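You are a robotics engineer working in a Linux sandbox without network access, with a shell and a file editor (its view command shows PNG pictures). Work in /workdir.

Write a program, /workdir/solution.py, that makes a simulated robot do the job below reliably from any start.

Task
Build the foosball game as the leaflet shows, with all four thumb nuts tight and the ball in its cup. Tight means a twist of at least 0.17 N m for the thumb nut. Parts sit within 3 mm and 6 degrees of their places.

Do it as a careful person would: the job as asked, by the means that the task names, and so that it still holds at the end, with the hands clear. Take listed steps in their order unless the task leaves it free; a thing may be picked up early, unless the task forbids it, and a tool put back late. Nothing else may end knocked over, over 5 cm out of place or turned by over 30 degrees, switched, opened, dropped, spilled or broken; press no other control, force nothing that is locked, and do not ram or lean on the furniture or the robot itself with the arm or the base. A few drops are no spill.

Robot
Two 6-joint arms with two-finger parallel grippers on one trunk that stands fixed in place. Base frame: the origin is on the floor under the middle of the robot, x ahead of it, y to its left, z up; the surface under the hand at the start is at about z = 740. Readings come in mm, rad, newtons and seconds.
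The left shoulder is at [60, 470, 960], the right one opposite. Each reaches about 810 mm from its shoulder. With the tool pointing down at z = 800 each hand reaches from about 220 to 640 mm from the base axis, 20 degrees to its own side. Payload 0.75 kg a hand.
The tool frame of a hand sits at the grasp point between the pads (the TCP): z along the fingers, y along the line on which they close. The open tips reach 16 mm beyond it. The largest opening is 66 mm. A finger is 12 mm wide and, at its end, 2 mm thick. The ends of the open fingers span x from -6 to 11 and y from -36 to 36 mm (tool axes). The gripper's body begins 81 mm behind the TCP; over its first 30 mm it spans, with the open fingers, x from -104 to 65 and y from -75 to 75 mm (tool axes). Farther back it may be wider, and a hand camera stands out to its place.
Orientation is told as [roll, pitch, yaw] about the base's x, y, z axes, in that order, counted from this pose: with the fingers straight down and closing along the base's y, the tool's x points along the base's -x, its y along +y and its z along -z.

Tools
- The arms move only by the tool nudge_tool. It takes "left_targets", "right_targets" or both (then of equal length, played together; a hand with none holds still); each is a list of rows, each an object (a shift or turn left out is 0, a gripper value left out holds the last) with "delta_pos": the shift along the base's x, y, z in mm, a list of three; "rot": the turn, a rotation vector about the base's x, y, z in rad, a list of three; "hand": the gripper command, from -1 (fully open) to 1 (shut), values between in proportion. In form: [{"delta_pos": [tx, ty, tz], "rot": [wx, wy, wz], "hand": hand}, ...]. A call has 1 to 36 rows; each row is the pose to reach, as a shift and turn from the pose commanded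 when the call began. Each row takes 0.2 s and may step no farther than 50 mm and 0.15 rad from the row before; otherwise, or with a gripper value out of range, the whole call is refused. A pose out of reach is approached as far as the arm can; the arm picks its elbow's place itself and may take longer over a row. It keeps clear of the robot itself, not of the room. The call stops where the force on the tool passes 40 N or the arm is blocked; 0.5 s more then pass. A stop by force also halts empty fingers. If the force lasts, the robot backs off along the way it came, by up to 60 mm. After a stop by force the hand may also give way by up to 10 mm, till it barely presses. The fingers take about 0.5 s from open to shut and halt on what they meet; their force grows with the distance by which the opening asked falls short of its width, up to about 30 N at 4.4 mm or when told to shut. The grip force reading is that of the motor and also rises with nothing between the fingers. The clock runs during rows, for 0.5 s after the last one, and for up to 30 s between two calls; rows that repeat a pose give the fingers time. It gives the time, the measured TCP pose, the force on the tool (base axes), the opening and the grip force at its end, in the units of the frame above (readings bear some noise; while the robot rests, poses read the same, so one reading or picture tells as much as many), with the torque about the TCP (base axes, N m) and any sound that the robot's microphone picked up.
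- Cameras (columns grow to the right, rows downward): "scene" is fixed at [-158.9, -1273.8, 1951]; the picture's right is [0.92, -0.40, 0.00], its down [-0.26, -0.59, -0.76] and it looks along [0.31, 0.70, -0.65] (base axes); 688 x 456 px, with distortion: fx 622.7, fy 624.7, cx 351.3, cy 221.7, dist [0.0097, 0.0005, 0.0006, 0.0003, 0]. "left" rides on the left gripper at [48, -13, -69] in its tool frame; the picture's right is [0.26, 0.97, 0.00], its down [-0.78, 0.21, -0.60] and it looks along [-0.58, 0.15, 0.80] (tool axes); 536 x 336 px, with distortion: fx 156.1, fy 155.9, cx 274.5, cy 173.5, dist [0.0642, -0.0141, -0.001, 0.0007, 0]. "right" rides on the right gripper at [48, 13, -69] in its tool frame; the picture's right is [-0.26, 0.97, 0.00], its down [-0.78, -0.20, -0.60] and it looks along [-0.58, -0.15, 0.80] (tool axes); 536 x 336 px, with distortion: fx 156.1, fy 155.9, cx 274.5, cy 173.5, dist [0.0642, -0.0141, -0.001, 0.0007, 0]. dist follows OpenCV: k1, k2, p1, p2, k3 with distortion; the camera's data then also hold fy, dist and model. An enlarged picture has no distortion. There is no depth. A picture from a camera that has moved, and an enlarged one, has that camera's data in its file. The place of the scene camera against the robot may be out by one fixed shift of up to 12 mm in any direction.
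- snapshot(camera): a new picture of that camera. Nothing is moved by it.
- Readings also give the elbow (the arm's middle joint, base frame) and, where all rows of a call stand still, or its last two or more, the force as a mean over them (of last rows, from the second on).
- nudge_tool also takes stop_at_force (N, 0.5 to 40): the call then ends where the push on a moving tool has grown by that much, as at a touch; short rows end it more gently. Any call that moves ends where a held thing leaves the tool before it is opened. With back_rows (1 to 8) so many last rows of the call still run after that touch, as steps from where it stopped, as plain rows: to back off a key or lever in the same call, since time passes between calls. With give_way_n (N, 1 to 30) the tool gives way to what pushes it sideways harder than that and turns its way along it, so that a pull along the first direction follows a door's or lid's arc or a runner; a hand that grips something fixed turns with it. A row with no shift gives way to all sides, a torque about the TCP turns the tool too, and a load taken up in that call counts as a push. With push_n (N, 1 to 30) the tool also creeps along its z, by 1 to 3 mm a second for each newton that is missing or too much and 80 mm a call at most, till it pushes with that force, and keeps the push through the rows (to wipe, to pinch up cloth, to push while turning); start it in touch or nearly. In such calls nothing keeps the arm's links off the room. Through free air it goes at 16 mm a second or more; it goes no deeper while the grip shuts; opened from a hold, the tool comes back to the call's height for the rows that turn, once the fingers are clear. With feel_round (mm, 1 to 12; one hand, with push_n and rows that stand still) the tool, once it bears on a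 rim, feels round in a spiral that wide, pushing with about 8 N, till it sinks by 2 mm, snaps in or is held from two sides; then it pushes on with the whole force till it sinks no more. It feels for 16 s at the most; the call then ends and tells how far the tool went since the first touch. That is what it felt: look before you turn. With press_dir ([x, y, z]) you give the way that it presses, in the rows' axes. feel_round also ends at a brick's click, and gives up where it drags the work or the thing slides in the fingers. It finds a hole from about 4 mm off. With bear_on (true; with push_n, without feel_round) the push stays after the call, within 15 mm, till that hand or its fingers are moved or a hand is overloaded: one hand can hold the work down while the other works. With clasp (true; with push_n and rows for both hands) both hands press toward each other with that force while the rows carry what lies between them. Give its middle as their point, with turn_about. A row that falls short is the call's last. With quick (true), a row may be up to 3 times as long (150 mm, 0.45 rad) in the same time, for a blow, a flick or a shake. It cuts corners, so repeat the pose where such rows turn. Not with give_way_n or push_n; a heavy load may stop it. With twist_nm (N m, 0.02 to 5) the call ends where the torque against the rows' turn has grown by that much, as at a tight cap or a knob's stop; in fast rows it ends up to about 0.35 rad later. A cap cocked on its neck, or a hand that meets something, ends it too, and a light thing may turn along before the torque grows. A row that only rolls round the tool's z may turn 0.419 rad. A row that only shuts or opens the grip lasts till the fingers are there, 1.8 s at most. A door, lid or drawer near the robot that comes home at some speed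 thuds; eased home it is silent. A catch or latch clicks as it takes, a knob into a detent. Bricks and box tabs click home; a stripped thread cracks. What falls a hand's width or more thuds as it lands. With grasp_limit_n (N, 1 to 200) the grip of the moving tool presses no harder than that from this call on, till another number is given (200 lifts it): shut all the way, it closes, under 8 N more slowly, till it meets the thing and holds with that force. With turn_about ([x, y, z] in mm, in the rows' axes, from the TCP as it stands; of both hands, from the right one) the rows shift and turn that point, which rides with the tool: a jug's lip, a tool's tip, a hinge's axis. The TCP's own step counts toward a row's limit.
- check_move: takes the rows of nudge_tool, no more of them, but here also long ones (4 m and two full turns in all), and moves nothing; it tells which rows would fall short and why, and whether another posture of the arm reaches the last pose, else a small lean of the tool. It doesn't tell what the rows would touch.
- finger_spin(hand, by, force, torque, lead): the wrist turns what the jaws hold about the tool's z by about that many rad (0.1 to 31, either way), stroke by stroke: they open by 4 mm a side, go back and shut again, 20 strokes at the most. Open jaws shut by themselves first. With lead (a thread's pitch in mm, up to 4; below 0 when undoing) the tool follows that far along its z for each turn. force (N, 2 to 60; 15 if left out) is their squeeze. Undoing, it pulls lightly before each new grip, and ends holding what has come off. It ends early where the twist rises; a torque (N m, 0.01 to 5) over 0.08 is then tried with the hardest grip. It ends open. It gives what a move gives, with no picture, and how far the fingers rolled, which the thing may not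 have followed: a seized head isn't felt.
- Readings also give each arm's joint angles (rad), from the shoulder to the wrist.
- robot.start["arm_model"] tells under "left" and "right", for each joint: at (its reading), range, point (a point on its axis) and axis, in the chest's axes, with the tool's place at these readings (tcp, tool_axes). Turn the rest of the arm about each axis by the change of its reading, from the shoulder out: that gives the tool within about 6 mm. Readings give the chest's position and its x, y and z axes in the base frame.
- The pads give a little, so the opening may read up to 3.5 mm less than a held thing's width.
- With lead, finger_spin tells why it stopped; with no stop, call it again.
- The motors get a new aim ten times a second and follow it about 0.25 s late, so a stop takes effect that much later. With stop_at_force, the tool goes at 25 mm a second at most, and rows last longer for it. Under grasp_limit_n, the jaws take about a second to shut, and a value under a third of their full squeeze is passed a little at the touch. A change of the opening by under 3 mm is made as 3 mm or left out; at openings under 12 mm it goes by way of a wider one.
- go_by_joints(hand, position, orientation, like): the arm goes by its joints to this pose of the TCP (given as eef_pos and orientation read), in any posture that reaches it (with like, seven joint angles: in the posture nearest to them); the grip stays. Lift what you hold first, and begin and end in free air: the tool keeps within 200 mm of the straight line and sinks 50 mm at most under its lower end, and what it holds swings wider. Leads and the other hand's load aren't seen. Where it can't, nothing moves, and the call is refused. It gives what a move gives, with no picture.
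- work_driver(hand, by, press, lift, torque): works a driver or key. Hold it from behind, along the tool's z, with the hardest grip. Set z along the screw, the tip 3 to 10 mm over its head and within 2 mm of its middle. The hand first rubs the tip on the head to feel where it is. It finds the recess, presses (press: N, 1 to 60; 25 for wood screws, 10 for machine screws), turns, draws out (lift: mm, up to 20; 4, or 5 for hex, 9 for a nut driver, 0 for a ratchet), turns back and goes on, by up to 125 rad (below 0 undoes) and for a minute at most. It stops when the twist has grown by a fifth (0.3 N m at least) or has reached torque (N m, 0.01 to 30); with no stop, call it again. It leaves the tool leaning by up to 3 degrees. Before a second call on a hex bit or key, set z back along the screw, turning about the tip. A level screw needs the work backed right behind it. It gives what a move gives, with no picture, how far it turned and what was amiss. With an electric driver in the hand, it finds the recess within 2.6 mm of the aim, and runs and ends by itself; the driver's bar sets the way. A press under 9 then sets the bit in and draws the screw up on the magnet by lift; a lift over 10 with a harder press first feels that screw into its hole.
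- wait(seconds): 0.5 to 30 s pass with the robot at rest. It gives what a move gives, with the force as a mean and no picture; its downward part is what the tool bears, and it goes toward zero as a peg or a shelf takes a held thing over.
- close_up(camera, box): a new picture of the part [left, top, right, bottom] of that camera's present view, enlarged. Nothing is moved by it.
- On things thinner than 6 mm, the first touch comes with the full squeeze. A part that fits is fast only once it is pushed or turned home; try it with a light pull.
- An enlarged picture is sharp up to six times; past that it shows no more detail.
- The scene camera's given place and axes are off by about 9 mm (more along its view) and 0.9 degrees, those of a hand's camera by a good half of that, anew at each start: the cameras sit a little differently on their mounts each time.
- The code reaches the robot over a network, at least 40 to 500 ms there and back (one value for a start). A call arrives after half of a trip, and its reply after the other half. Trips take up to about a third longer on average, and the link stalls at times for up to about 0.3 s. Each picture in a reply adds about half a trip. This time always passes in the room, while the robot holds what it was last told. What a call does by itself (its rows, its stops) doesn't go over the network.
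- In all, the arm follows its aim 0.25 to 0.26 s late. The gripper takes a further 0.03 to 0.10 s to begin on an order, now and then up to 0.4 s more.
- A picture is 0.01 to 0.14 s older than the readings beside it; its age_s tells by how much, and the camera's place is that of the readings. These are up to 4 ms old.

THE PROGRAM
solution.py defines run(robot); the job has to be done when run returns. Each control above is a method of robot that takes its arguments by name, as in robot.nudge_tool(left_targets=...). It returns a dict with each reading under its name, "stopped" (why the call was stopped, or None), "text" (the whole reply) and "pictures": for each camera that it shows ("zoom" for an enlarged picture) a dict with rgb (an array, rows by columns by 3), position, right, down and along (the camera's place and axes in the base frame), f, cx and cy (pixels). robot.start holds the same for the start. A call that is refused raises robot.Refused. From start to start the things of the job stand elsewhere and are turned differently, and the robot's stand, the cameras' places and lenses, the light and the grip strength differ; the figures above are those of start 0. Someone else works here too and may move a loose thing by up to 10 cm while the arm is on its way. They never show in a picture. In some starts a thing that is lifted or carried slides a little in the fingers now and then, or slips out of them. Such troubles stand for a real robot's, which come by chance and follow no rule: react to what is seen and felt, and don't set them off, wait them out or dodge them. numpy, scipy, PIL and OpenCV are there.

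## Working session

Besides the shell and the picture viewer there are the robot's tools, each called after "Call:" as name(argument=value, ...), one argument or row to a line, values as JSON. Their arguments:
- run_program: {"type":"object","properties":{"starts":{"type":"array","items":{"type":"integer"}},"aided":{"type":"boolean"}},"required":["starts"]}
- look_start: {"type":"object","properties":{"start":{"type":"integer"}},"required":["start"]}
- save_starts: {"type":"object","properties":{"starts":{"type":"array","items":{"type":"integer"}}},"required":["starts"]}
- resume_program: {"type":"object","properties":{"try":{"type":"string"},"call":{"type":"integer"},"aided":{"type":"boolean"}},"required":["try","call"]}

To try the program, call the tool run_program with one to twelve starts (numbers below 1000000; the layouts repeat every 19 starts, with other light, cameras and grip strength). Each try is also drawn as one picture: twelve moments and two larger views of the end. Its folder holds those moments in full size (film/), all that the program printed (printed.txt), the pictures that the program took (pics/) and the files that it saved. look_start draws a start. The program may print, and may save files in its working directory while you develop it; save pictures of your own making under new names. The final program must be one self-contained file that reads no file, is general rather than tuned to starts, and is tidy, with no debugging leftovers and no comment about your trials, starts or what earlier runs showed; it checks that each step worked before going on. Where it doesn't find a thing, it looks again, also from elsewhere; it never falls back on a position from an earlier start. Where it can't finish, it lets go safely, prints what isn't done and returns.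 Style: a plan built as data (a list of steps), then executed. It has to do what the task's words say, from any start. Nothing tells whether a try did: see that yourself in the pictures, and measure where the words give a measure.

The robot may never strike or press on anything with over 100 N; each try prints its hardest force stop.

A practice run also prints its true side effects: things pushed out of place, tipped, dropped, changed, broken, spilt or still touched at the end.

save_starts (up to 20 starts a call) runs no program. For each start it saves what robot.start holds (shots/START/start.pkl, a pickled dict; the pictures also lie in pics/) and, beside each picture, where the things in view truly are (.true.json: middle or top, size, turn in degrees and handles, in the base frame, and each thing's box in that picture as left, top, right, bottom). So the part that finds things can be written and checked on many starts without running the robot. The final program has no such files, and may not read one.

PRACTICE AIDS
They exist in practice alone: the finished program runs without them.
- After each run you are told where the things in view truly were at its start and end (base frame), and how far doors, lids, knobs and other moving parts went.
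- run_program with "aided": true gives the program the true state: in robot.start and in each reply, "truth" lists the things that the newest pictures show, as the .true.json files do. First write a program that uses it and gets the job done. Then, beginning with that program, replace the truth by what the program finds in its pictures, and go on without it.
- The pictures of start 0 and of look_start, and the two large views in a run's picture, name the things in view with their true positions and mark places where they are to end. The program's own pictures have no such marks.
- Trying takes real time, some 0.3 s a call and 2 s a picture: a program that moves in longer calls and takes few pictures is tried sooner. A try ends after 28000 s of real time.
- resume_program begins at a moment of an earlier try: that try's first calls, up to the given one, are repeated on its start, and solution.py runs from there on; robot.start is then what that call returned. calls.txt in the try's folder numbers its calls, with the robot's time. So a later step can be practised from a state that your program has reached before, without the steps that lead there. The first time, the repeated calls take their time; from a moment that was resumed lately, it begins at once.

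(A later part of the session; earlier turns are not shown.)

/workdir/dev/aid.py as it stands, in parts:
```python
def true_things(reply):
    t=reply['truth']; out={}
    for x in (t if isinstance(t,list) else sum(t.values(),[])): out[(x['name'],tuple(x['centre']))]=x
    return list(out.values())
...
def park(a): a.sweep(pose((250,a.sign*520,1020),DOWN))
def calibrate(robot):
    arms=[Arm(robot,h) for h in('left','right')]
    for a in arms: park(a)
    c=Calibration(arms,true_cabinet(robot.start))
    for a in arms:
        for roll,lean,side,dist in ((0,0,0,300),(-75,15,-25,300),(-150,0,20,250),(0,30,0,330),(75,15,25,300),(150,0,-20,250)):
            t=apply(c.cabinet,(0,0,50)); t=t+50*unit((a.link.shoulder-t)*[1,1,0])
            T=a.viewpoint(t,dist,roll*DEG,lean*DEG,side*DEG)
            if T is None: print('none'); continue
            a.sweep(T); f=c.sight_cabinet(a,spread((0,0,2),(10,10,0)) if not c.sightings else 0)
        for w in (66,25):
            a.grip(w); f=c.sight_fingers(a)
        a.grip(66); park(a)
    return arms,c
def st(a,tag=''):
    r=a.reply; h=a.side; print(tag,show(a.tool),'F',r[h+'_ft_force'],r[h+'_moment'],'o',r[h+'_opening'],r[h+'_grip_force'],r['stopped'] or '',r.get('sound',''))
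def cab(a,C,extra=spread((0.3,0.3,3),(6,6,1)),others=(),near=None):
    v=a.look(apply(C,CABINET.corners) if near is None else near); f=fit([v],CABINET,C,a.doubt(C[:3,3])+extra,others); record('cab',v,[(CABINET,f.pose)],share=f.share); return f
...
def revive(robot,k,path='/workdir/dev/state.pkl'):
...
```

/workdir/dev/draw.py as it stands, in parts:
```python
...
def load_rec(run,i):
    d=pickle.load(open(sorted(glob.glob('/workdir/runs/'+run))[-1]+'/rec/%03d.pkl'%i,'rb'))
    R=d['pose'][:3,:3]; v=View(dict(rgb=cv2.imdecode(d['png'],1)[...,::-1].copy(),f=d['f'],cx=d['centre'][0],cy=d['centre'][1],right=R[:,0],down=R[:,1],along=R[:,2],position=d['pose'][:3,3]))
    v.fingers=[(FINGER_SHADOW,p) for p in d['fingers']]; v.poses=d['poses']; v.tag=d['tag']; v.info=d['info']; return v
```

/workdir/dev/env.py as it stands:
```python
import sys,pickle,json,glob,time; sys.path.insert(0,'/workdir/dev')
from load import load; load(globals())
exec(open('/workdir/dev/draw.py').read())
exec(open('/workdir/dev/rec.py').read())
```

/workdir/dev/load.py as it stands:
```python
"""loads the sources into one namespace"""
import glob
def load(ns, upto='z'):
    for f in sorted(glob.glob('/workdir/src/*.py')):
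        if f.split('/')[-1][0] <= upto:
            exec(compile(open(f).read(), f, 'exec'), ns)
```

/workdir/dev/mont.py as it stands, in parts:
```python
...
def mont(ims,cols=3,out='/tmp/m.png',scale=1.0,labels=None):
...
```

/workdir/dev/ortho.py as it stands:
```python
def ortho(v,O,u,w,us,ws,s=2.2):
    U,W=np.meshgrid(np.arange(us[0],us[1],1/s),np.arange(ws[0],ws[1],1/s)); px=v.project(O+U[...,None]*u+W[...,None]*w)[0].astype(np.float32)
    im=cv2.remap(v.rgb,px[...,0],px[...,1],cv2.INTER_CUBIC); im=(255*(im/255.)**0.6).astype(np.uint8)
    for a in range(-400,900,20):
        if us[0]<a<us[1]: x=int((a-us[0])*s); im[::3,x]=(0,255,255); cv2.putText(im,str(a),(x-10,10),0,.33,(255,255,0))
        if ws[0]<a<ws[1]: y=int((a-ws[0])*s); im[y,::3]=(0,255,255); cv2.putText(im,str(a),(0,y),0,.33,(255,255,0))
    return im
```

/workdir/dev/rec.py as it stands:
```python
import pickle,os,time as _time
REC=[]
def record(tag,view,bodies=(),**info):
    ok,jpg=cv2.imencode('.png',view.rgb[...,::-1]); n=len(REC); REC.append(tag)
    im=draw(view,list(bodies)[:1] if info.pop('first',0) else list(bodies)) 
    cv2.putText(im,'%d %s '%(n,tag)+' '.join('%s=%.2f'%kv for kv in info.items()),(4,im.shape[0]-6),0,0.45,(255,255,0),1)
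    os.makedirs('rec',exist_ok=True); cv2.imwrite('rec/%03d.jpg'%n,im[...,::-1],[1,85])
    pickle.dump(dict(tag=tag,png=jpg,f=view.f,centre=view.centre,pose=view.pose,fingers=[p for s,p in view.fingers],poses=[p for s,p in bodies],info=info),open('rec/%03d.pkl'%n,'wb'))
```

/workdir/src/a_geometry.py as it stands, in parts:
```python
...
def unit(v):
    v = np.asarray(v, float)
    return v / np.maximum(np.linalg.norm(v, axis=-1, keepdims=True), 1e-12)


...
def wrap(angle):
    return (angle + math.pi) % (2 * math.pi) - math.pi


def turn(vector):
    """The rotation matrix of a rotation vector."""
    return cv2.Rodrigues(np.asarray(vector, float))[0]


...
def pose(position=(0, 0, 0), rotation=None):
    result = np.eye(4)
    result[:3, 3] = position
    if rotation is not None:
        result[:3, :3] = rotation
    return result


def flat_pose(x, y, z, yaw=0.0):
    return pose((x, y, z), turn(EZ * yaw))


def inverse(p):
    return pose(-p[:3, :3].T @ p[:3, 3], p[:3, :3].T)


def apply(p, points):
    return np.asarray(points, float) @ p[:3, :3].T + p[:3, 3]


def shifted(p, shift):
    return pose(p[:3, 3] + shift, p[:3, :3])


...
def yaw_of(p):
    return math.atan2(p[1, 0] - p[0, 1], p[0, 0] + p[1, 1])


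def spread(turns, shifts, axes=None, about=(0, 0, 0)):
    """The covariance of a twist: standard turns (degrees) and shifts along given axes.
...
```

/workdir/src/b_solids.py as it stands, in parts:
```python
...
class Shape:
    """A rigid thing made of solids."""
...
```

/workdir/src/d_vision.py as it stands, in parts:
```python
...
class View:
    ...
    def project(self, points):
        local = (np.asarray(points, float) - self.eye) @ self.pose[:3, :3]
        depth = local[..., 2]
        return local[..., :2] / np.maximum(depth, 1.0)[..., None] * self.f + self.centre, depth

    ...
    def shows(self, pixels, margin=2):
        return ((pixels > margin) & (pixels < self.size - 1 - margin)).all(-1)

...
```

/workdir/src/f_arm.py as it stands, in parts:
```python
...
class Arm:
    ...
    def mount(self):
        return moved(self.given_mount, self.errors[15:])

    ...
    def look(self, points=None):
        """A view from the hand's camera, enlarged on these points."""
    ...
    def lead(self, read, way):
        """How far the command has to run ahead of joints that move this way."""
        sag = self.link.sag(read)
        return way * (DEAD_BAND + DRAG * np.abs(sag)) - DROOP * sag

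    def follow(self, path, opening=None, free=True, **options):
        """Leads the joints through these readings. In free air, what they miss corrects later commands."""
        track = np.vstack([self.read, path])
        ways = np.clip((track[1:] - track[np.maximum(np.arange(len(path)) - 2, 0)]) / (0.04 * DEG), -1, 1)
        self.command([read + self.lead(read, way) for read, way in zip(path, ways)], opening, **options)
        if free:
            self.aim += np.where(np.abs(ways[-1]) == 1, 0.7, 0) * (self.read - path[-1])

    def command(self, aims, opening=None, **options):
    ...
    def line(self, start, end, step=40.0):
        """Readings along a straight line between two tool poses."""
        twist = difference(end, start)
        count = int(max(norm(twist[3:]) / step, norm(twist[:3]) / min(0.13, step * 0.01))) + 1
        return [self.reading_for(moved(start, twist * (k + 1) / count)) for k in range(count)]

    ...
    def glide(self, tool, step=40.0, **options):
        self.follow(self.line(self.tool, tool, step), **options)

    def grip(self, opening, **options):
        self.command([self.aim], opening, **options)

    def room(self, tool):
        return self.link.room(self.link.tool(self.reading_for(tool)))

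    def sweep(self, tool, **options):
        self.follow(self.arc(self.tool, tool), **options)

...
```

View /tmp/m.png

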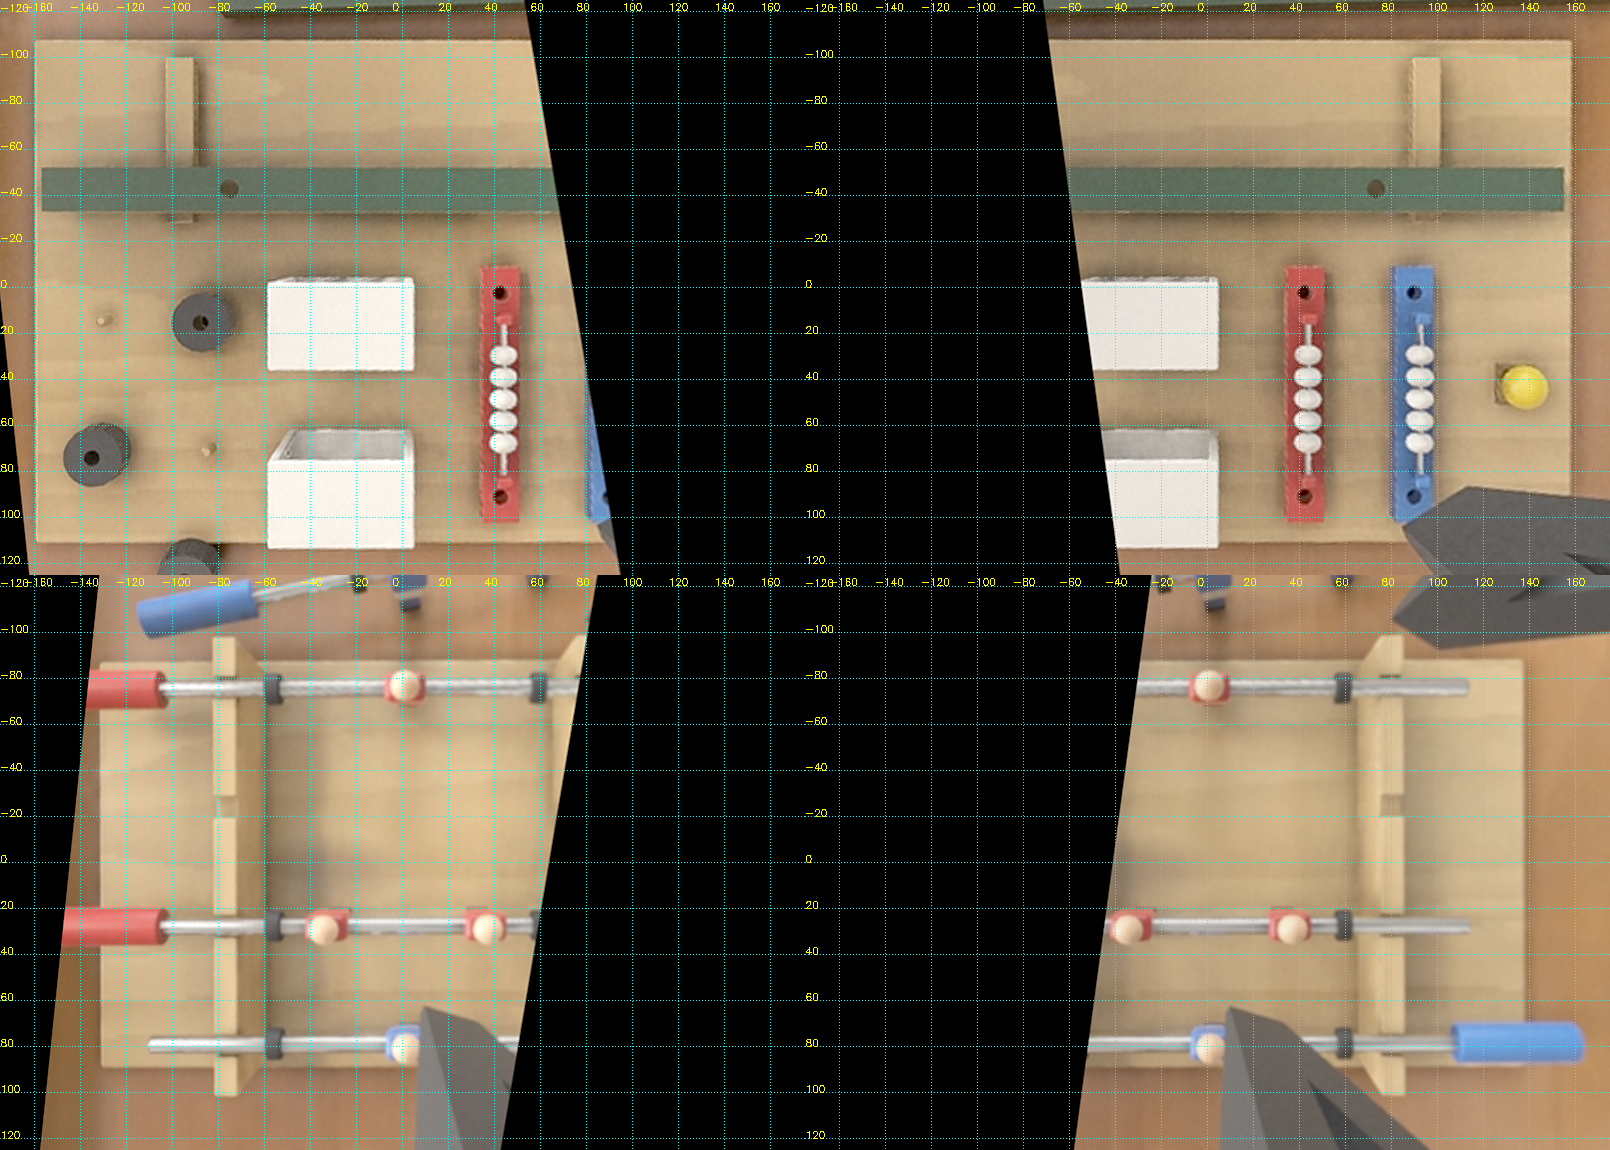

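```bash
cd /workdir; cat > /tmp/g.py <<'E'
exec(open('/workdir/dev/env.py').read()); exec(open('/workdir/dev/ortho.py').read())
def rack(a=155,b=100,x=79,t=5,h=64,n=57,w=4.5):
    S=[box('board',(-a,a),(-b,b),(0,8),0.8)]; cuts=[-b]+[y+s*w for y in(-78.75,-26.25,26.25,78.75) for s in SIDES]+[b]
    for s in SIDES:
        S.append(box('board',(s*(x-t),s*(x+t)),(-b,b),(7,n),0.8)); S+=[box('board',(s*(x-t),s*(x+t)),(p,q),(n-3,h),0.8) for p,q in zip(cuts[::2],cuts[1::2])]
    return Shape(S)
def tray(a=160,b=109,x=95,t=6,y0=30,y1=102):
    return Shape([box('board',(-a,a),(-b,b),(0,8),.8)]+[box('board',(s*(x-t),s*(x+t)),(y0,y1),(7,16),.8) for s in SIDES])
import inspect
for fn,ids,P in((rack,(23,24,26,27),flat_pose(394,304,740,0)),(tray,(17,18,20,21),flat_pose(400,-331,740,0))):
    V=[load_rec('024_start0',i) for i in ids]; d={k:p.default for k,p in inspect.signature(fn).parameters.items()}
    Ps=[fit([v],fn(**d),P,spread((.3,.3,2),(4,4,1))).pose for v in V]
    def score(d):
        s=fn(**d); return np.mean([fit([v],s,p,spread((.2,.2,.3),(1,1,.6)),most=300).share for v,p in zip(V,Ps)])
    for step in(2,1):
        for k in d:
            c=[d[k]+step*j for j in(-2,-1,0,1,2)]; d[k]=c[int(np.argmax([score({**d,k:x}) for x in c]))]
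    print(d,score(d))
ims=[]
v=load_rec('024_start0',31)
for z in(740,800): ims.append(ortho(v,np.array([0,0,z]),EX,-EY,(-100,400),(-400,200),1.1))
v=load_rec('024_start0',19)
for z in(740,800): ims.append(ortho(v,np.array([0,0,z]),EX,-EY,(-100,400),(-200,400),1.1))
mont(ims[:2]+ims[3:],3,labels=['']*3)
E
python3 /tmp/g.py
```

```text
{'a': 154, 'b': 104, 'x': 80, 't': 5, 'h': 60, 'n': 61, 'w': 6.5} 0.6009989779434474
{'a': 160, 'b': 109, 'x': 95, 't': 6, 'y0': 35, 'y1': 96} 0.873521238177448
```

View /tmp/m.png

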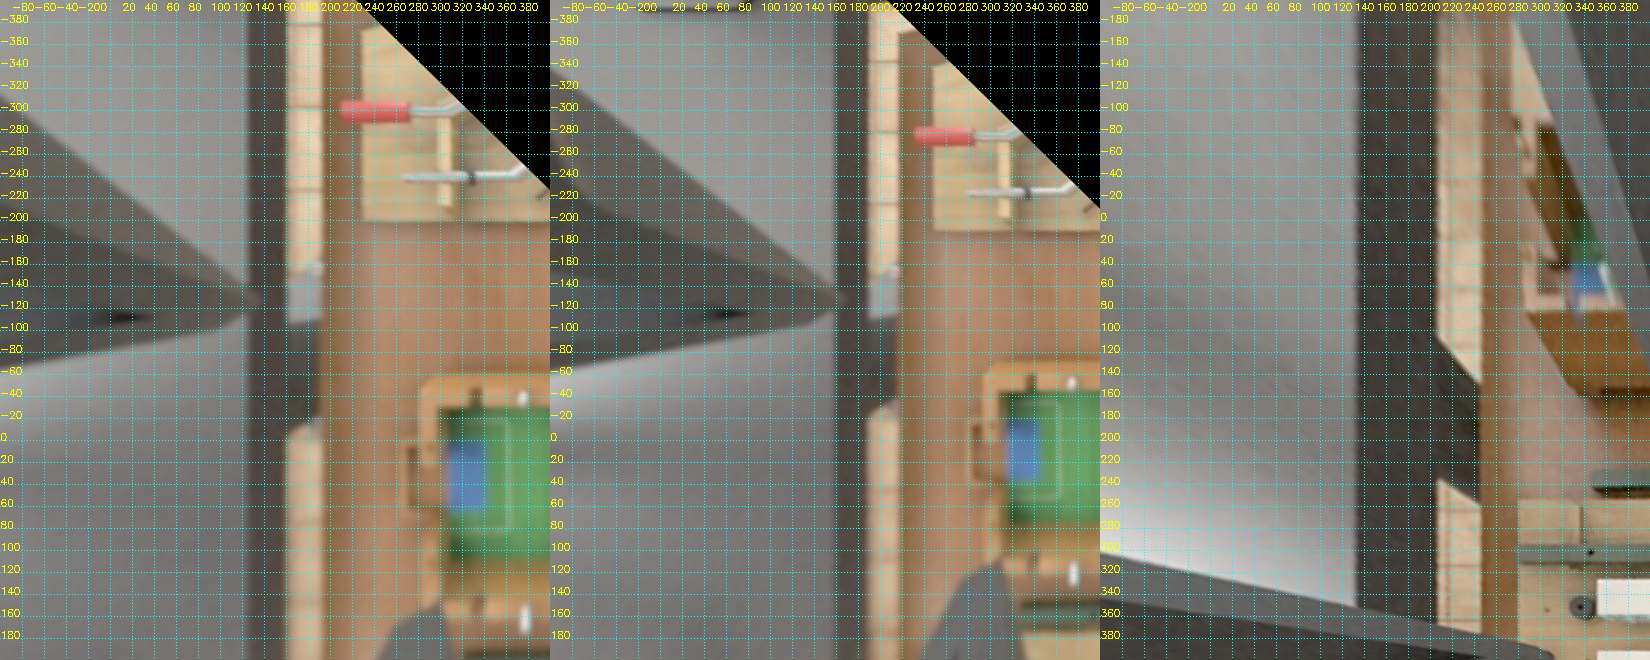

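```bash
cd /workdir; cat > /tmp/g.py <<'E'
exec(open('/workdir/dev/env.py').read()); exec(open('/workdir/dev/ortho.py').read())
ims=[]
for k,x0 in((0,400),(9,550),(12,558),(7,400)):
    best=[]
    for i in range(16):
        try: v=load_rec('010_start%d'%k,i)
        except: continue
        if v.tag!='cabinet': continue
        pts=np.array([(x0-200,y,740) for y in range(-300,300,20)]); px,d=v.project(pts); best.append(((v.shows(px)&(d>0)).sum(),i))
    for n,i in sorted(best)[-2:]:
        v=load_rec('010_start%d'%k,i); im=ortho(v,np.array([x0,0,740]),EX,-EY,(-290,-110),(-330,330),1.1); ims.append(im); print(k,i,n,v.eye.round())
mont(ims,8,labels=['']*8)
E
python3 /tmp/g.py
```

```text
0 1 16 [499. 216. 991.]
0 12 16 [ 487. -271.  993.]
9 10 11 [ 599. -158. 1037.]
9 12 15 [ 583. -332.  990.]
12 5 13 [ 597.  205. 1033.]
12 1 17 [551. 391. 995.]
7 1 23 [489. 232. 992.]
7 12 24 [ 475. -265.  992.]
```

View /tmp/m.png

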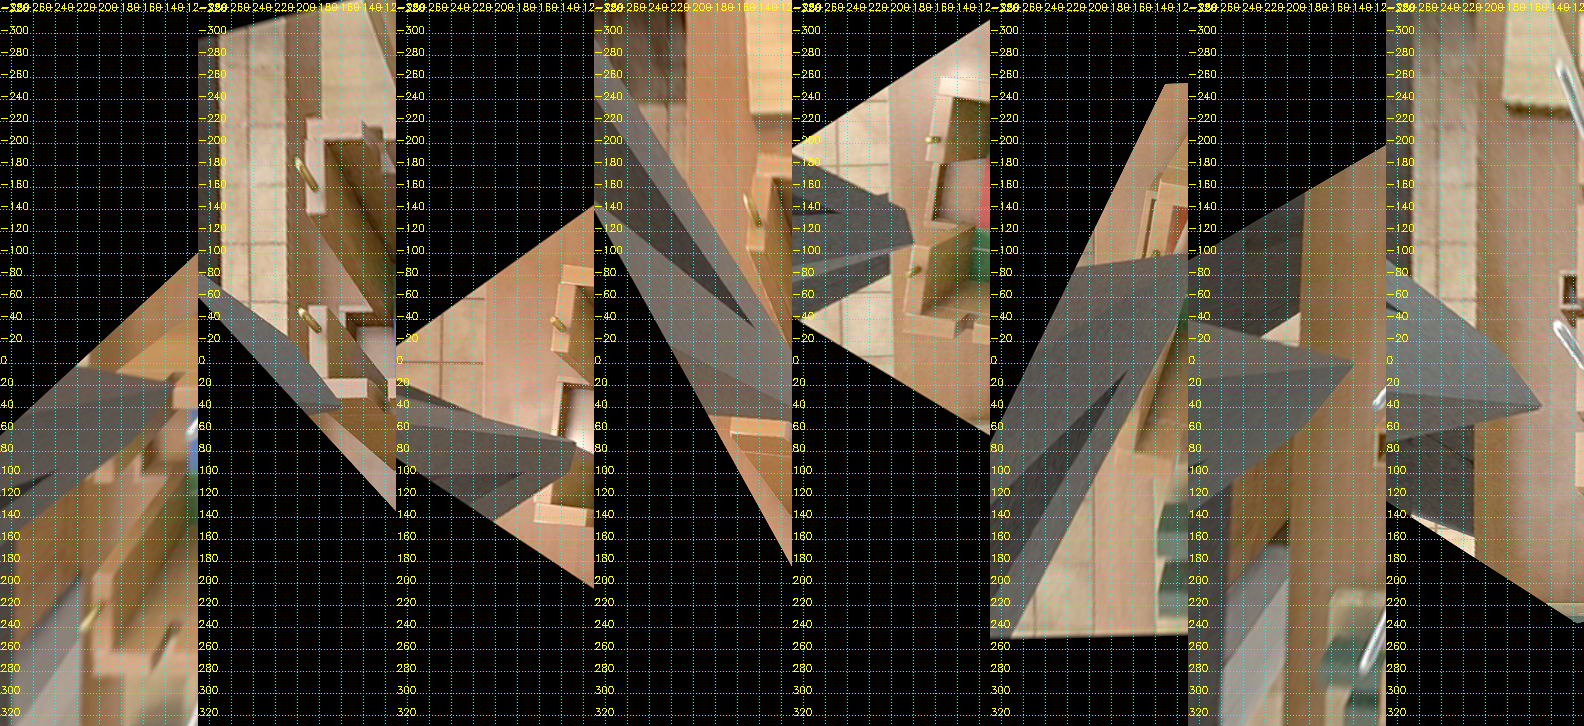

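```bash
cd /workdir
tail -5 runs/024_start0/calls.txt; cat > solution.py <<'E'
exec(open('/workdir/dev/env.py').read()); exec(open('/workdir/dev/aid.py').read())
def run(robot):
    arms,C,H=revive(robot,0); L,R=arms
    for a,pin,drags in((R,(70,79,97),[(0,45),(-40,0),(30,-30)]),(L,(141,-43,87.5),[(0,50),(35,0),(0,-40)])):
        P=apply(C,pin); x,y,_=P-a.link.shoulder; rot=turn(EZ*math.atan2(y,x))@turn(-EY*22*DEG)@DOWN
        T=pose(P,rot)@pose((-2.5,0,-11)); a.sweep(shifted(T,EZ*70),opening=30); print('room',a.room(T))
        C=cab(a,C).pose; P=apply(C,pin); T=pose(P,rot)@pose((-2.5,0,-11))
        a.glide(shifted(T,EZ*25),15); a.glide(T,6); a.grip(0); st(a,'shut'); grip=inverse(a.tool)@np.r_[P,1]
        for d in drags:
            T0=a.tool; C0=C; d=np.r_[d,0.]; a.follow(a.line(T0,shifted(T0,d),6),free=False); C=cab(a,C,spread((0.3,0.3,6),(15,15,1))).pose
            u=apply(C,pin)-apply(C0,pin); r=(apply(C,pin)-C[:3,3]+apply(C0,pin)-C0[:3,3])/2; w=wrap(yaw_of(C)-yaw_of(C0)); v=C[:3,3]-C0[:3,3]
            print('asked',d[:2],'pin',u[:2].round(1),'tool',(a.tool-T0)[:3,3].round(1),'v',v[:2].round(1),'w %.1f'%(w/DEG),'rho %.0f'%np.sqrt(abs(np.cross(r,v)[2]/w)),'lag',((a.aim-a.read)/DEG).round(1),'slip',(inverse(a.tool)@np.r_[apply(C,pin),1]-grip)[:3].round(1),a.opening)
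        T0=a.tool; a.command([a.read+a.lead(a.read,np.zeros(6))]); print('unwound',(a.tool-T0)[:3,3]); a.grip(25); print('open',(a.tool-T0)[:3,3]); a.glide(shifted(a.tool,EZ*70),20); park(a)
E
```

```text
68 116.1 s nudge_tool
69 117.2 s wait
70 117.2 s snapshot
71 117.3 s snapshot
72 117.4 s snapshot
```

Call:
resume_program(
  try="024_start0",
  call=69,
)

```text
start 0: the program ran to its end; ended at 162 s after 30 calls; force stops 0; side effects: none; picture: runs/025_start0/film.png
truly, at the start (base frame, mm): foosball cabinet middle [446.0, -6.0, 791.0], turned -179.0 degrees; red keeper rod middle [369.0, 383.0, 787.0], turned -90.0 degrees; blue forward rod middle [403.0, 444.0, 771.0], turned -79.0 degrees; red forward rod middle [369.0, 278.0, 787.0], turned -90.0 degrees; blue keeper rod middle [415.0, 225.0, 787.0], turned 90.0 degrees; side rail middle [468.0, -196.0, 746.0], turned 1.0 degrees; goal middle [378.0, -340.0, 773.0], turned -90.0 degrees; red score bar middle [442.0, -373.0, 760.0], turned 0.0 degrees; side rail middle [400.0, -287.0, 762.0], turned 0.0 degrees; goal middle [378.0, -406.0, 773.0], turned -90.0 degrees; blue score bar middle [488.0, -373.0, 760.0], turned 0.0 degrees; yellow ball middle [535.0, -370.0, 758.0], turned -90.0 degrees; thumb nut middle [308.0, -450.0, 750.0], turned -9.0 degrees; thumb nut middle [272.0, -398.0, 756.0], turned -90.0 degrees; thumb nut middle [317.0, -342.0, 756.0], turned -90.0 degrees; thumb nut middle [543.0, -448.0, 751.0], turned 123.0 degrees
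truly, at the end (base frame, mm): foosball cabinet middle [453.0, -5.0, 791.0], turned 175.0 degrees; red keeper rod middle [369.0, 383.0, 787.0], turned -90.0 degrees; blue forward rod middle [403.0, 444.0, 771.0], turned -79.0 degrees; red forward rod middle [369.0, 278.0, 787.0], turned -90.0 degrees; blue keeper rod middle [415.0, 225.0, 787.0], turned 90.0 degrees; side rail middle [468.0, -196.0, 746.0], turned 1.0 degrees; goal middle [378.0, -340.0, 773.0], turned -90.0 degrees; red score bar middle [442.0, -373.0, 760.0], turned 0.0 degrees; side rail middle [400.0, -287.0, 762.0], turned 0.0 degrees; goal middle [378.0, -406.0, 773.0], turned -90.0 degrees; blue score bar middle [488.0, -373.0, 760.0], turned 0.0 degrees; yellow ball middle [535.0, -370.0, 758.0], turned -90.0 degrees; thumb nut middle [308.0, -450.0, 750.0], turned -9.0 degrees; thumb nut middle [272.0, -398.0, 756.0], turned -90.0 degrees; thumb nut middle [317.0, -342.0, 756.0], turned -90.0 degrees; thumb nut middle [543.0, -448.0, 751.0], turned 123.0 degrees
room 35.45590776009539
shut (374.9,-104.2,847.6|-130.1) F [-1.1, -0.8, 4.4] [-0.13, 0.01, -0.02] o 5.1 30.0  
asked [ 0. 45.] pin [ 2.6 33.2] tool [ 5.2 36.3 -2.9] v [ 5.6 30.6] w -2.1 rho 215 lag [ 1.  -0.4 -1.1  0.6 -0.6 -0.9] slip [ 2.4 -0.1 -4.7] 5.4
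asked [-40.   0.] pin [-28.5  -6.7] tool [-29.6  -7.8  -1.1] v [-22.4 -12.8] w -4.7 rho 93 lag [ 1.6 -1.9 -0.   0.1 -0.4 -0.4] slip [ 0.5 -0.1 -5.3] 5.4
asked [ 30. -30.] pin [ 19.3 -22.2] tool [ 19.4 -22.2  -0.4] v [ 11.9 -14.8] w 5.7 rho 142 lag [-1.6 -1.7 -0.1 -0.2 -0.4 -0.5] slip [ 0.4  0.  -5.7] 5.4
unwound [ 2.18 -2.31  0.29]
open [ 2.12 -3.14  0.3 ]
room 39.972746213280146
shut (298.8,24.9,841.0|118.5) F [-3.1, 4.4, 7.6] [-0.19, -0.09, -0.02] o 4.8 29.9  
asked [ 0. 50.] pin [-0.9 -9.3] tool [-2.5 47.5  0.3] v [2.4 3.4] w 5.0 rho 80 lag [ 0.6 -1.6 -0.  -0.3 -0.1  0.6] slip [-47.9 -25.6  16.7] 4.8
asked [35.  0.] pin [-8.8 -7. ] tool [16.4 -7.6 -0.1] v [-6.2  2.7] w 3.9 rho 59 lag [ 2.3  0.1 -1.2  0.4 -0.5  0.2] slip [-37.6 -46.1  13.3] 4.8
asked [  0. -40.] pin [  5.2 -31.8] tool [  3.2 -34.   -0.1] v [  7.3 -19.9] w 4.7 rho 186 lag [-0.8 -0.  -1.1  0.1 -0.7 -0.2] slip [-36.  -43.7  13.8] 4.8
unwound [-0.6  -0.5  -0.09]
open [-1.   -0.29 -0.2 ]
```

```bash
cd /workdir
cat > solution.py <<'E'
exec(open('/workdir/dev/env.py').read()); exec(open('/workdir/dev/aid.py').read())
def cube(c,*h): return np.asarray(c,float)+np.array(list(itertools.product(*[(-x,x) for x in np.broadcast_to(h,3)])))
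def above(a,t,dist,heading):
    ahead=a.mount[:3,3]+dist*unit([-0.16,0,0.99]); x,y,_=t-a.link.shoulder; out=unit([x,y,0])
    for tilt in np.arange(0,60,4)*DEG:
        R=turn(np.cross(out,EZ)*tilt)@turn(EZ*heading)@DOWN; T=pose(t-R@ahead,R)
        if a.room(T)>15: return T
def run(robot):
    arms=[Arm(robot,h) for h in('left','right')]
    for a in arms: park(a)
    for a in arms:
        a.sweep(above(a,np.array([500,0,770.]),400,-a.sign*1.57)); record('over',a.look()); record('over2',a.look(cube((500,0,770),300,200,0))); park(a)
    arms,c=calibrate(robot); C=c.cabinet; TT=true_things(robot.start); n=0
    for a in arms:
        for dy in(270,400):
            t=np.array([C[0,3]-30,C[1,3]+a.sign*dy,745]); a.sweep(above(a,t,430,-a.sign*1.57)); v=a.look(cube(t,260,140,0)); record('tile',v)
            if dy==270: record('wide',a.look())
            for x in TT:
                p=np.array(x['centre'])
                if 'cabinet' in x['name'] or (a.sign*(p[1]-C[1,3])<0) or (abs(p[1]-C[1,3])<335)!=(dy==270): continue
                r=max(x['size'])/2+12; record('part '+x['name'],a.look(cube(p,r,r if r<90 else 50,10)))
        park(a)
    pickle.dump(([(x.errors,x.error_doubt,x.aim,x.slack,x.given_mount) for x in arms],C,TT),open('state.pkl','wb'))
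E
python3 - <<'E'
s=open('/workdir/dev/aid.py').read()
s=s.replace("def calibrate(robot):\n    arms=[Arm(robot,h) for h in('left','right')]\n    for a in arms: park(a)\n","def calibrate(robot,arms=None):\n    if arms is None:\n        arms=[Arm(robot,h) for h in('left','right')]\n        for a in arms: park(a)\n")
open('/workdir/dev/aid.py','w').write(s)
s=open('/workdir/solution.py').read().replace("calibrate(robot)","calibrate(robot,arms)"); open('/workdir/solution.py','w').write(s)
E
```

```text
(no output)
```

Call:
run_program(
  starts=[0,1,3,4,6,9,10,12],
  aided=true,
)

```text
start 0: the program ran to its end; ended at 102 s after 73 calls; force stops 0; side effects: none; picture: runs/026_start0/film.png
truly, at the start (base frame, mm): foosball cabinet middle [446.0, -6.0, 791.0], turned -179.0 degrees; red keeper rod middle [369.0, 383.0, 787.0], turned -90.0 degrees; blue forward rod middle [403.0, 444.0, 771.0], turned -79.0 degrees; red forward rod middle [369.0, 278.0, 787.0], turned -90.0 degrees; blue keeper rod middle [415.0, 225.0, 787.0], turned 90.0 degrees; side rail middle [468.0, -196.0, 746.0], turned 1.0 degrees; goal middle [378.0, -340.0, 773.0], turned -90.0 degrees; red score bar middle [442.0, -373.0, 760.0], turned 0.0 degrees; side rail middle [400.0, -287.0, 762.0], turned 0.0 degrees; goal middle [378.0, -406.0, 773.0], turned -90.0 degrees; blue score bar middle [488.0, -373.0, 760.0], turned 0.0 degrees; yellow ball middle [535.0, -370.0, 758.0], turned -90.0 degrees; thumb nut middle [308.0, -450.0, 750.0], turned -9.0 degrees; thumb nut middle [272.0, -398.0, 756.0], turned -90.0 degrees; thumb nut middle [317.0, -342.0, 756.0], turned -90.0 degrees; thumb nut middle [543.0, -448.0, 751.0], turned 123.0 degrees
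truly, at the end (base frame, mm): foosball cabinet middle [446.0, -6.0, 791.0], turned -179.0 degrees; red keeper rod middle [369.0, 383.0, 787.0], turned -90.0 degrees; blue forward rod middle [403.0, 444.0, 771.0], turned -79.0 degrees; red forward rod middle [369.0, 278.0, 787.0], turned -90.0 degrees; blue keeper rod middle [415.0, 225.0, 787.0], turned 90.0 degrees; side rail middle [468.0, -196.0, 746.0], turned 1.0 degrees; goal middle [378.0, -340.0, 773.0], turned -90.0 degrees; red score bar middle [442.0, -373.0, 760.0], turned 0.0 degrees; side rail middle [400.0, -287.0, 762.0], turned 0.0 degrees; goal middle [378.0, -406.0, 773.0], turned -90.0 degrees; blue score bar middle [488.0, -373.0, 760.0], turned 0.0 degrees; yellow ball middle [535.0, -370.0, 758.0], turned -90.0 degrees; thumb nut middle [308.0, -450.0, 750.0], turned -9.0 degrees; thumb nut middle [272.0, -398.0, 756.0], turned -90.0 degrees; thumb nut middle [317.0, -342.0, 756.0], turned -90.0 degrees; thumb nut middle [543.0, -448.0, 751.0], turned 123.0 degrees

start 1: the program ran to its end; ended at 117 s after 73 calls; force stops 0; side effects: none; picture: runs/026_start1/film.png
truly, at the start (base frame, mm): foosball cabinet middle [466.0, 2.0, 791.0], turned -16.0 degrees; red keeper rod middle [447.0, 439.0, 787.0], turned -92.0 degrees; blue forward rod middle [492.0, 384.0, 787.0], turned 88.0 degrees; red forward rod middle [444.0, 334.0, 787.0], turned -92.0 degrees; blue keeper rod middle [489.0, 279.0, 787.0], turned 88.0 degrees; side rail middle [490.0, -183.0, 762.0], turned -4.0 degrees; goal middle [428.0, -290.0, 773.0], turned -90.0 degrees; red score bar middle [492.0, -323.0, 760.0], turned 0.0 degrees; side rail middle [450.0, -237.0, 762.0], turned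 0.0 degrees; goal middle [428.0, -356.0, 773.0], turned -90.0 degrees; blue score bar middle [538.0, -323.0, 760.0], turned 0.0 degrees; yellow ball middle [568.0, -306.0, 757.0], turned 86.0 degrees; thumb nut middle [322.0, -371.0, 756.0], turned 109.0 degrees; thumb nut middle [592.0, -385.0, 756.0], turned 148.0 degrees; thumb nut middle [263.0, -248.0, 751.0], turned 100.0 degrees; thumb nut middle [416.0, -404.0, 748.0], turned 68.0 degrees
truly, at the end (base frame, mm): foosball cabinet middle [466.0, 2.0, 791.0], turned -16.0 degrees; red keeper rod middle [447.0, 439.0, 787.0], turned -92.0 degrees; blue forward rod middle [492.0, 384.0, 787.0], turned 88.0 degrees; red forward rod middle [444.0, 334.0, 787.0], turned -92.0 degrees; blue keeper rod middle [489.0, 279.0, 787.0], turned 88.0 degrees; side rail middle [490.0, -183.0, 762.0], turned -4.0 degrees; goal middle [428.0, -290.0, 773.0], turned -90.0 degrees; red score bar middle [492.0, -323.0, 760.0], turned 0.0 degrees; side rail middle [450.0, -237.0, 762.0], turned 0.0 degrees; goal middle [428.0, -356.0, 773.0], turned -90.0 degrees; blue score bar middle [538.0, -323.0, 760.0], turned 0.0 degrees; thumb nut middle [322.0, -371.0, 756.0], turned 109.0 degrees; thumb nut middle [592.0, -385.0, 756.0], turned 148.0 degrees; thumb nut middle [263.0, -248.0, 751.0], turned 100.0 degrees; thumb nut middle [416.0, -404.0, 748.0], turned 68.0 degrees; rod board middle [468.0, 359.0, 769.0], turned -92.0 degrees

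start 3: the program ran to its end; ended at 104 s after 73 calls; force stops 0; side effects: none; picture: runs/026_start3/film.png
truly, at the start (base frame, mm): foosball cabinet middle [470.0, -64.0, 791.0], turned 7.0 degrees; red keeper rod middle [404.0, 370.0, 787.0], turned -72.0 degrees; blue forward rod middle [464.0, 334.0, 787.0], turned 108.0 degrees; red forward rod middle [436.0, 270.0, 787.0], turned -72.0 degrees; blue keeper rod middle [496.0, 234.0, 787.0], turned 108.0 degrees; side rail middle [450.0, -243.0, 762.0], turned 0.0 degrees; goal middle [302.0, -342.0, 773.0], turned -11.0 degrees; red score bar middle [492.0, -373.0, 760.0], turned 0.0 degrees; side rail middle [450.0, -287.0, 762.0], turned 0.0 degrees; goal middle [423.0, -465.0, 768.0], turned 71.0 degrees; blue score bar middle [547.0, -424.0, 760.0], turned 174.0 degrees; yellow ball middle [585.0, -370.0, 758.0], turned -90.0 degrees; thumb nut middle [316.0, -454.0, 748.0], turned 141.0 degrees; thumb nut middle [452.0, -345.0, 756.0], turned 71.0 degrees; thumb nut middle [384.0, -370.0, 756.0], turned 3.0 degrees; thumb nut middle [411.0, -331.0, 756.0], turned 180.0 degrees
truly, at the end (base frame, mm): foosball cabinet middle [470.0, -64.0, 791.0], turned 7.0 degrees; red keeper rod middle [404.0, 370.0, 787.0], turned -72.0 degrees; blue forward rod middle [464.0, 334.0, 787.0], turned 108.0 degrees; red forward rod middle [436.0, 270.0, 787.0], turned -72.0 degrees; blue keeper rod middle [496.0, 234.0, 787.0], turned 108.0 degrees; side rail middle [450.0, -243.0, 762.0], turned 0.0 degrees; goal middle [302.0, -342.0, 773.0], turned -11.0 degrees; red score bar middle [492.0, -373.0, 760.0], turned 0.0 degrees; side rail middle [450.0, -287.0, 762.0], turned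 0.0 degrees; goal middle [423.0, -465.0, 768.0], turned 71.0 degrees; blue score bar middle [547.0, -424.0, 760.0], turned 174.0 degrees; yellow ball middle [585.0, -370.0, 758.0], turned -90.0 degrees; thumb nut middle [316.0, -454.0, 748.0], turned 141.0 degrees; thumb nut middle [452.0, -345.0, 756.0], turned 71.0 degrees; thumb nut middle [384.0, -370.0, 756.0], turned 3.0 degrees; thumb nut middle [411.0, -331.0, 756.0], turned 180.0 degrees

start 4: the program ran to its end; ended at 121 s after 73 calls; force stops 0; side effects: none; picture: runs/026_start4/film.png
truly, at the start (base frame, mm): foosball cabinet middle [482.0, -52.0, 791.0], turned 170.0 degrees; red keeper rod middle [418.0, 365.0, 787.0], turned -89.0 degrees; blue forward rod middle [396.0, 435.0, 771.0], turned -94.0 degrees; red forward rod middle [419.0, 260.0, 787.0], turned -89.0 degrees; blue keeper rod middle [466.0, 207.0, 787.0], turned 91.0 degrees; side rail middle [450.0, -243.0, 762.0], turned 0.0 degrees; goal middle [428.0, -340.0, 773.0], turned -90.0 degrees; red score bar middle [570.0, -451.0, 759.0], turned 1.0 degrees; side rail middle [450.0, -287.0, 762.0], turned 0.0 degrees; goal middle [428.0, -406.0, 773.0], turned -90.0 degrees; blue score bar middle [538.0, -373.0, 760.0], turned 0.0 degrees; yellow ball middle [495.0, -363.0, 757.0], turned -124.0 degrees; thumb nut middle [322.0, -342.0, 756.0], turned -90.0 degrees; thumb nut middle [322.0, -398.0, 756.0], turned -90.0 degrees; thumb nut middle [367.0, -342.0, 756.0], turned -90.0 degrees; thumb nut middle [307.0, -453.0, 748.0], turned -43.0 degrees
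truly, at the end (base frame, mm): foosball cabinet middle [482.0, -52.0, 791.0], turned 170.0 degrees; red keeper rod middle [418.0, 365.0, 787.0], turned -89.0 degrees; blue forward rod middle [396.0, 435.0, 771.0], turned -94.0 degrees; red forward rod middle [419.0, 260.0, 787.0], turned -89.0 degrees; blue keeper rod middle [466.0, 207.0, 787.0], turned 91.0 degrees; side rail middle [450.0, -243.0, 762.0], turned 0.0 degrees; goal middle [428.0, -340.0, 773.0], turned -90.0 degrees; red score bar middle [570.0, -451.0, 759.0], turned 1.0 degrees; side rail middle [450.0, -287.0, 762.0], turned 0.0 degrees; goal middle [428.0, -406.0, 773.0], turned -90.0 degrees; blue score bar middle [538.0, -373.0, 760.0], turned 0.0 degrees; thumb nut middle [322.0, -342.0, 756.0], turned -90.0 degrees; thumb nut middle [322.0, -398.0, 756.0], turned -90.0 degrees; thumb nut middle [367.0, -342.0, 756.0], turned -90.0 degrees; thumb nut middle [307.0, -453.0, 748.0], turned -43.0 degrees; foosball parts board middle [450.0, -330.0, 748.0], turned -90.0 degrees

start 6: the program ran to its end; ended at 101 s after 73 calls; force stops 0; side effects: none; picture: runs/026_start6/film.png
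truly, at the start (base frame, mm): foosball cabinet middle [439.0, 52.0, 791.0], turned 8.0 degrees; red keeper rod middle [366.0, 433.0, 787.0], turned -96.0 degrees; blue forward rod middle [407.0, 375.0, 787.0], turned 84.0 degrees; red forward rod middle [356.0, 328.0, 787.0], turned -96.0 degrees; blue keeper rod middle [397.0, 271.0, 787.0], turned 84.0 degrees; side rail middle [424.0, -192.0, 762.0], turned 179.0 degrees; goal middle [378.0, -290.0, 773.0], turned -90.0 degrees; red score bar middle [442.0, -323.0, 760.0], turned 0.0 degrees; side rail middle [400.0, -237.0, 762.0], turned 0.0 degrees; goal middle [391.0, -410.0, 770.0], turned 165.0 degrees; blue score bar middle [526.0, -351.0, 760.0], turned 78.0 degrees; yellow ball middle [531.0, -404.0, 749.0], turned -42.0 degrees; thumb nut middle [296.0, -284.0, 756.0], turned 31.0 degrees; thumb nut middle [272.0, -348.0, 756.0], turned -90.0 degrees; thumb nut middle [360.0, -336.0, 756.0], turned -50.0 degrees; thumb nut middle [331.0, -388.0, 756.0], turned 48.0 degrees
truly, at the end (base frame, mm): foosball cabinet middle [439.0, 52.0, 791.0], turned 8.0 degrees; red keeper rod middle [366.0, 433.0, 787.0], turned -96.0 degrees; blue forward rod middle [407.0, 375.0, 787.0], turned 84.0 degrees; red forward rod middle [356.0, 328.0, 787.0], turned -96.0 degrees; blue keeper rod middle [397.0, 271.0, 787.0], turned 84.0 degrees; side rail middle [424.0, -192.0, 762.0], turned 179.0 degrees; goal middle [378.0, -290.0, 773.0], turned -90.0 degrees; red score bar middle [442.0, -323.0, 760.0], turned 0.0 degrees; side rail middle [400.0, -237.0, 762.0], turned 0.0 degrees; goal middle [391.0, -410.0, 770.0], turned 165.0 degrees; blue score bar middle [526.0, -351.0, 760.0], turned 78.0 degrees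; yellow ball middle [531.0, -404.0, 749.0], turned -42.0 degrees; thumb nut middle [296.0, -284.0, 756.0], turned 31.0 degrees; thumb nut middle [272.0, -348.0, 756.0], turned -90.0 degrees; thumb nut middle [360.0, -336.0, 756.0], turned -50.0 degrees; thumb nut middle [331.0, -388.0, 756.0], turned 48.0 degrees

start 9: the program ran to its end; ended at 100 s after 73 calls; force stops 0; side effects: none; picture: runs/026_start9/film.png
truly, at the start (base frame, mm): foosball cabinet middle [601.0, -65.0, 791.0], turned 174.0 degrees; red keeper rod middle [532.0, 398.0, 787.0], turned -87.0 degrees; blue forward rod middle [581.0, 347.0, 787.0], turned 93.0 degrees; red forward rod middle [537.0, 293.0, 787.0], turned -87.0 degrees; blue keeper rod middle [586.0, 242.0, 787.0], turned 93.0 degrees; side rail middle [490.0, -242.0, 761.0], turned -4.0 degrees; goal middle [528.0, -340.0, 773.0], turned -90.0 degrees; red score bar middle [592.0, -373.0, 760.0], turned 0.0 degrees; side rail middle [550.0, -287.0, 762.0], turned 0.0 degrees; goal middle [525.0, -396.0, 773.0], turned -176.0 degrees; blue score bar middle [667.0, -390.0, 760.0], turned -89.0 degrees; yellow ball middle [687.0, -451.0, 749.0], turned 151.0 degrees; thumb nut middle [425.0, -367.0, 756.0], turned -168.0 degrees; thumb nut middle [453.0, -458.0, 751.0], turned -175.0 degrees; thumb nut middle [504.0, -454.0, 748.0], turned -113.0 degrees; thumb nut middle [467.0, -398.0, 756.0], turned -90.0 degrees
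truly, at the end (base frame, mm): foosball cabinet middle [601.0, -65.0, 791.0], turned 174.0 degrees; red keeper rod middle [532.0, 398.0, 787.0], turned -87.0 degrees; blue forward rod middle [581.0, 347.0, 787.0], turned 93.0 degrees; red forward rod middle [537.0, 293.0, 787.0], turned -87.0 degrees; blue keeper rod middle [586.0, 242.0, 787.0], turned 93.0 degrees; side rail middle [490.0, -242.0, 761.0], turned -4.0 degrees; goal middle [528.0, -340.0, 773.0], turned -90.0 degrees; red score bar middle [592.0, -373.0, 760.0], turned 0.0 degrees; side rail middle [550.0, -287.0, 762.0], turned 0.0 degrees; goal middle [525.0, -396.0, 773.0], turned -176.0 degrees; blue score bar middle [667.0, -390.0, 760.0], turned -89.0 degrees; yellow ball middle [687.0, -451.0, 749.0], turned 151.0 degrees; thumb nut middle [425.0, -367.0, 756.0], turned -168.0 degrees; thumb nut middle [453.0, -458.0, 751.0], turned -175.0 degrees; thumb nut middle [504.0, -454.0, 748.0], turned -113.0 degrees; thumb nut middle [467.0, -398.0, 756.0], turned -90.0 degrees

start 10: the program ran to its end; ended at 110 s after 73 calls; force stops 0; side effects: none; picture: runs/026_start10/film.png
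truly, at the start (base frame, mm): foosball cabinet middle [534.0, -66.0, 791.0], turned -88.0 degrees; red keeper rod middle [476.0, 334.0, 787.0], turned -94.0 degrees; blue forward rod middle [518.0, 278.0, 787.0], turned 86.0 degrees; red forward rod middle [468.0, 229.0, 787.0], turned -94.0 degrees; blue keeper rod middle [511.0, 173.0, 787.0], turned 86.0 degrees; side rail middle [500.0, -293.0, 762.0], turned 0.0 degrees; goal middle [469.0, -397.0, 773.0], turned 164.0 degrees; red score bar middle [478.0, -502.0, 752.0], turned 89.0 degrees; side rail middle [500.0, -337.0, 762.0], turned 0.0 degrees; goal middle [478.0, -456.0, 773.0], turned -90.0 degrees; blue score bar middle [562.0, -408.0, 760.0], turned -96.0 degrees; yellow ball middle [554.0, -457.0, 757.0], turned 31.0 degrees; thumb nut middle [373.0, -486.0, 756.0], turned 178.0 degrees; thumb nut middle [384.0, -383.0, 756.0], turned 100.0 degrees; thumb nut middle [630.0, -507.0, 751.0], turned -10.0 degrees; thumb nut middle [417.0, -448.0, 756.0], turned -90.0 degrees
truly, at the end (base frame, mm): foosball cabinet middle [534.0, -66.0, 791.0], turned -88.0 degrees; red keeper rod middle [476.0, 334.0, 787.0], turned -94.0 degrees; blue forward rod middle [518.0, 278.0, 787.0], turned 86.0 degrees; red forward rod middle [468.0, 229.0, 787.0], turned -94.0 degrees; blue keeper rod middle [511.0, 173.0, 787.0], turned 86.0 degrees; side rail middle [500.0, -293.0, 762.0], turned 0.0 degrees; goal middle [469.0, -397.0, 773.0], turned 164.0 degrees; red score bar middle [478.0, -502.0, 752.0], turned 89.0 degrees; side rail middle [500.0, -337.0, 762.0], turned 0.0 degrees; goal middle [478.0, -456.0, 773.0], turned -90.0 degrees; blue score bar middle [562.0, -408.0, 760.0], turned -96.0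 degrees; yellow ball middle [554.0, -457.0, 757.0], turned 31.0 degrees; thumb nut middle [373.0, -486.0, 756.0], turned 178.0 degrees; thumb nut middle [384.0, -383.0, 756.0], turned 100.0 degrees; thumb nut middle [630.0, -507.0, 751.0], turned -10.0 degrees; thumb nut middle [417.0, -448.0, 756.0], turned -90.0 degrees

start 12: the program ran to its end; ended at 114 s after 73 calls; force stops 0; side effects: none; picture: runs/026_start12/film.png
truly, at the start (base frame, mm): foosball cabinet middle [572.0, 112.0, 791.0], turned -10.0 degrees; red keeper rod middle [528.0, 564.0, 787.0], turned -90.0 degrees; blue forward rod middle [575.0, 511.0, 787.0], turned 90.0 degrees; red forward rod middle [529.0, 459.0, 787.0], turned -90.0 degrees; blue keeper rod middle [576.0, 406.0, 787.0], turned 90.0 degrees; side rail middle [558.0, -83.0, 762.0], turned 1.0 degrees; goal middle [537.0, -181.0, 773.0], turned -89.0 degrees; red score bar middle [601.0, -213.0, 760.0], turned 1.0 degrees; side rail middle [558.0, -127.0, 762.0], turned 1.0 degrees; goal middle [538.0, -247.0, 773.0], turned -89.0 degrees; blue score bar middle [647.0, -212.0, 760.0], turned 1.0 degrees; yellow ball middle [694.0, -209.0, 758.0], turned -89.0 degrees; thumb nut middle [612.0, -304.0, 748.0], turned -1.0 degrees; thumb nut middle [413.0, -304.0, 748.0], turned -124.0 degrees; thumb nut middle [415.0, -213.0, 756.0], turned -150.0 degrees; thumb nut middle [525.0, -299.0, 748.0], turned 95.0 degrees
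truly, at the end (base frame, mm): foosball cabinet middle [572.0, 112.0, 791.0], turned -10.0 degrees; red keeper rod middle [528.0, 564.0, 787.0], turned -90.0 degrees; blue forward rod middle [575.0, 511.0, 787.0], turned 90.0 degrees; red forward rod middle [529.0, 459.0, 787.0], turned -90.0 degrees; blue keeper rod middle [576.0, 406.0, 787.0], turned 90.0 degrees; side rail middle [558.0, -83.0, 762.0], turned 1.0 degrees; goal middle [537.0, -181.0, 773.0], turned -89.0 degrees; red score bar middle [601.0, -213.0, 760.0], turned 1.0 degrees; side rail middle [558.0, -127.0, 762.0], turned 1.0 degrees; goal middle [538.0, -247.0, 773.0], turned -89.0 degrees; blue score bar middle [647.0, -212.0, 760.0], turned 1.0 degrees; yellow ball middle [694.0, -209.0, 758.0], turned -89.0 degrees; thumb nut middle [612.0, -304.0, 748.0], turned -1.0 degrees; thumb nut middle [413.0, -304.0, 748.0], turned -124.0 degrees; thumb nut middle [415.0, -213.0, 756.0], turned -150.0 degrees; thumb nut middle [525.0, -299.0, 748.0], turned 95.0 degrees
```

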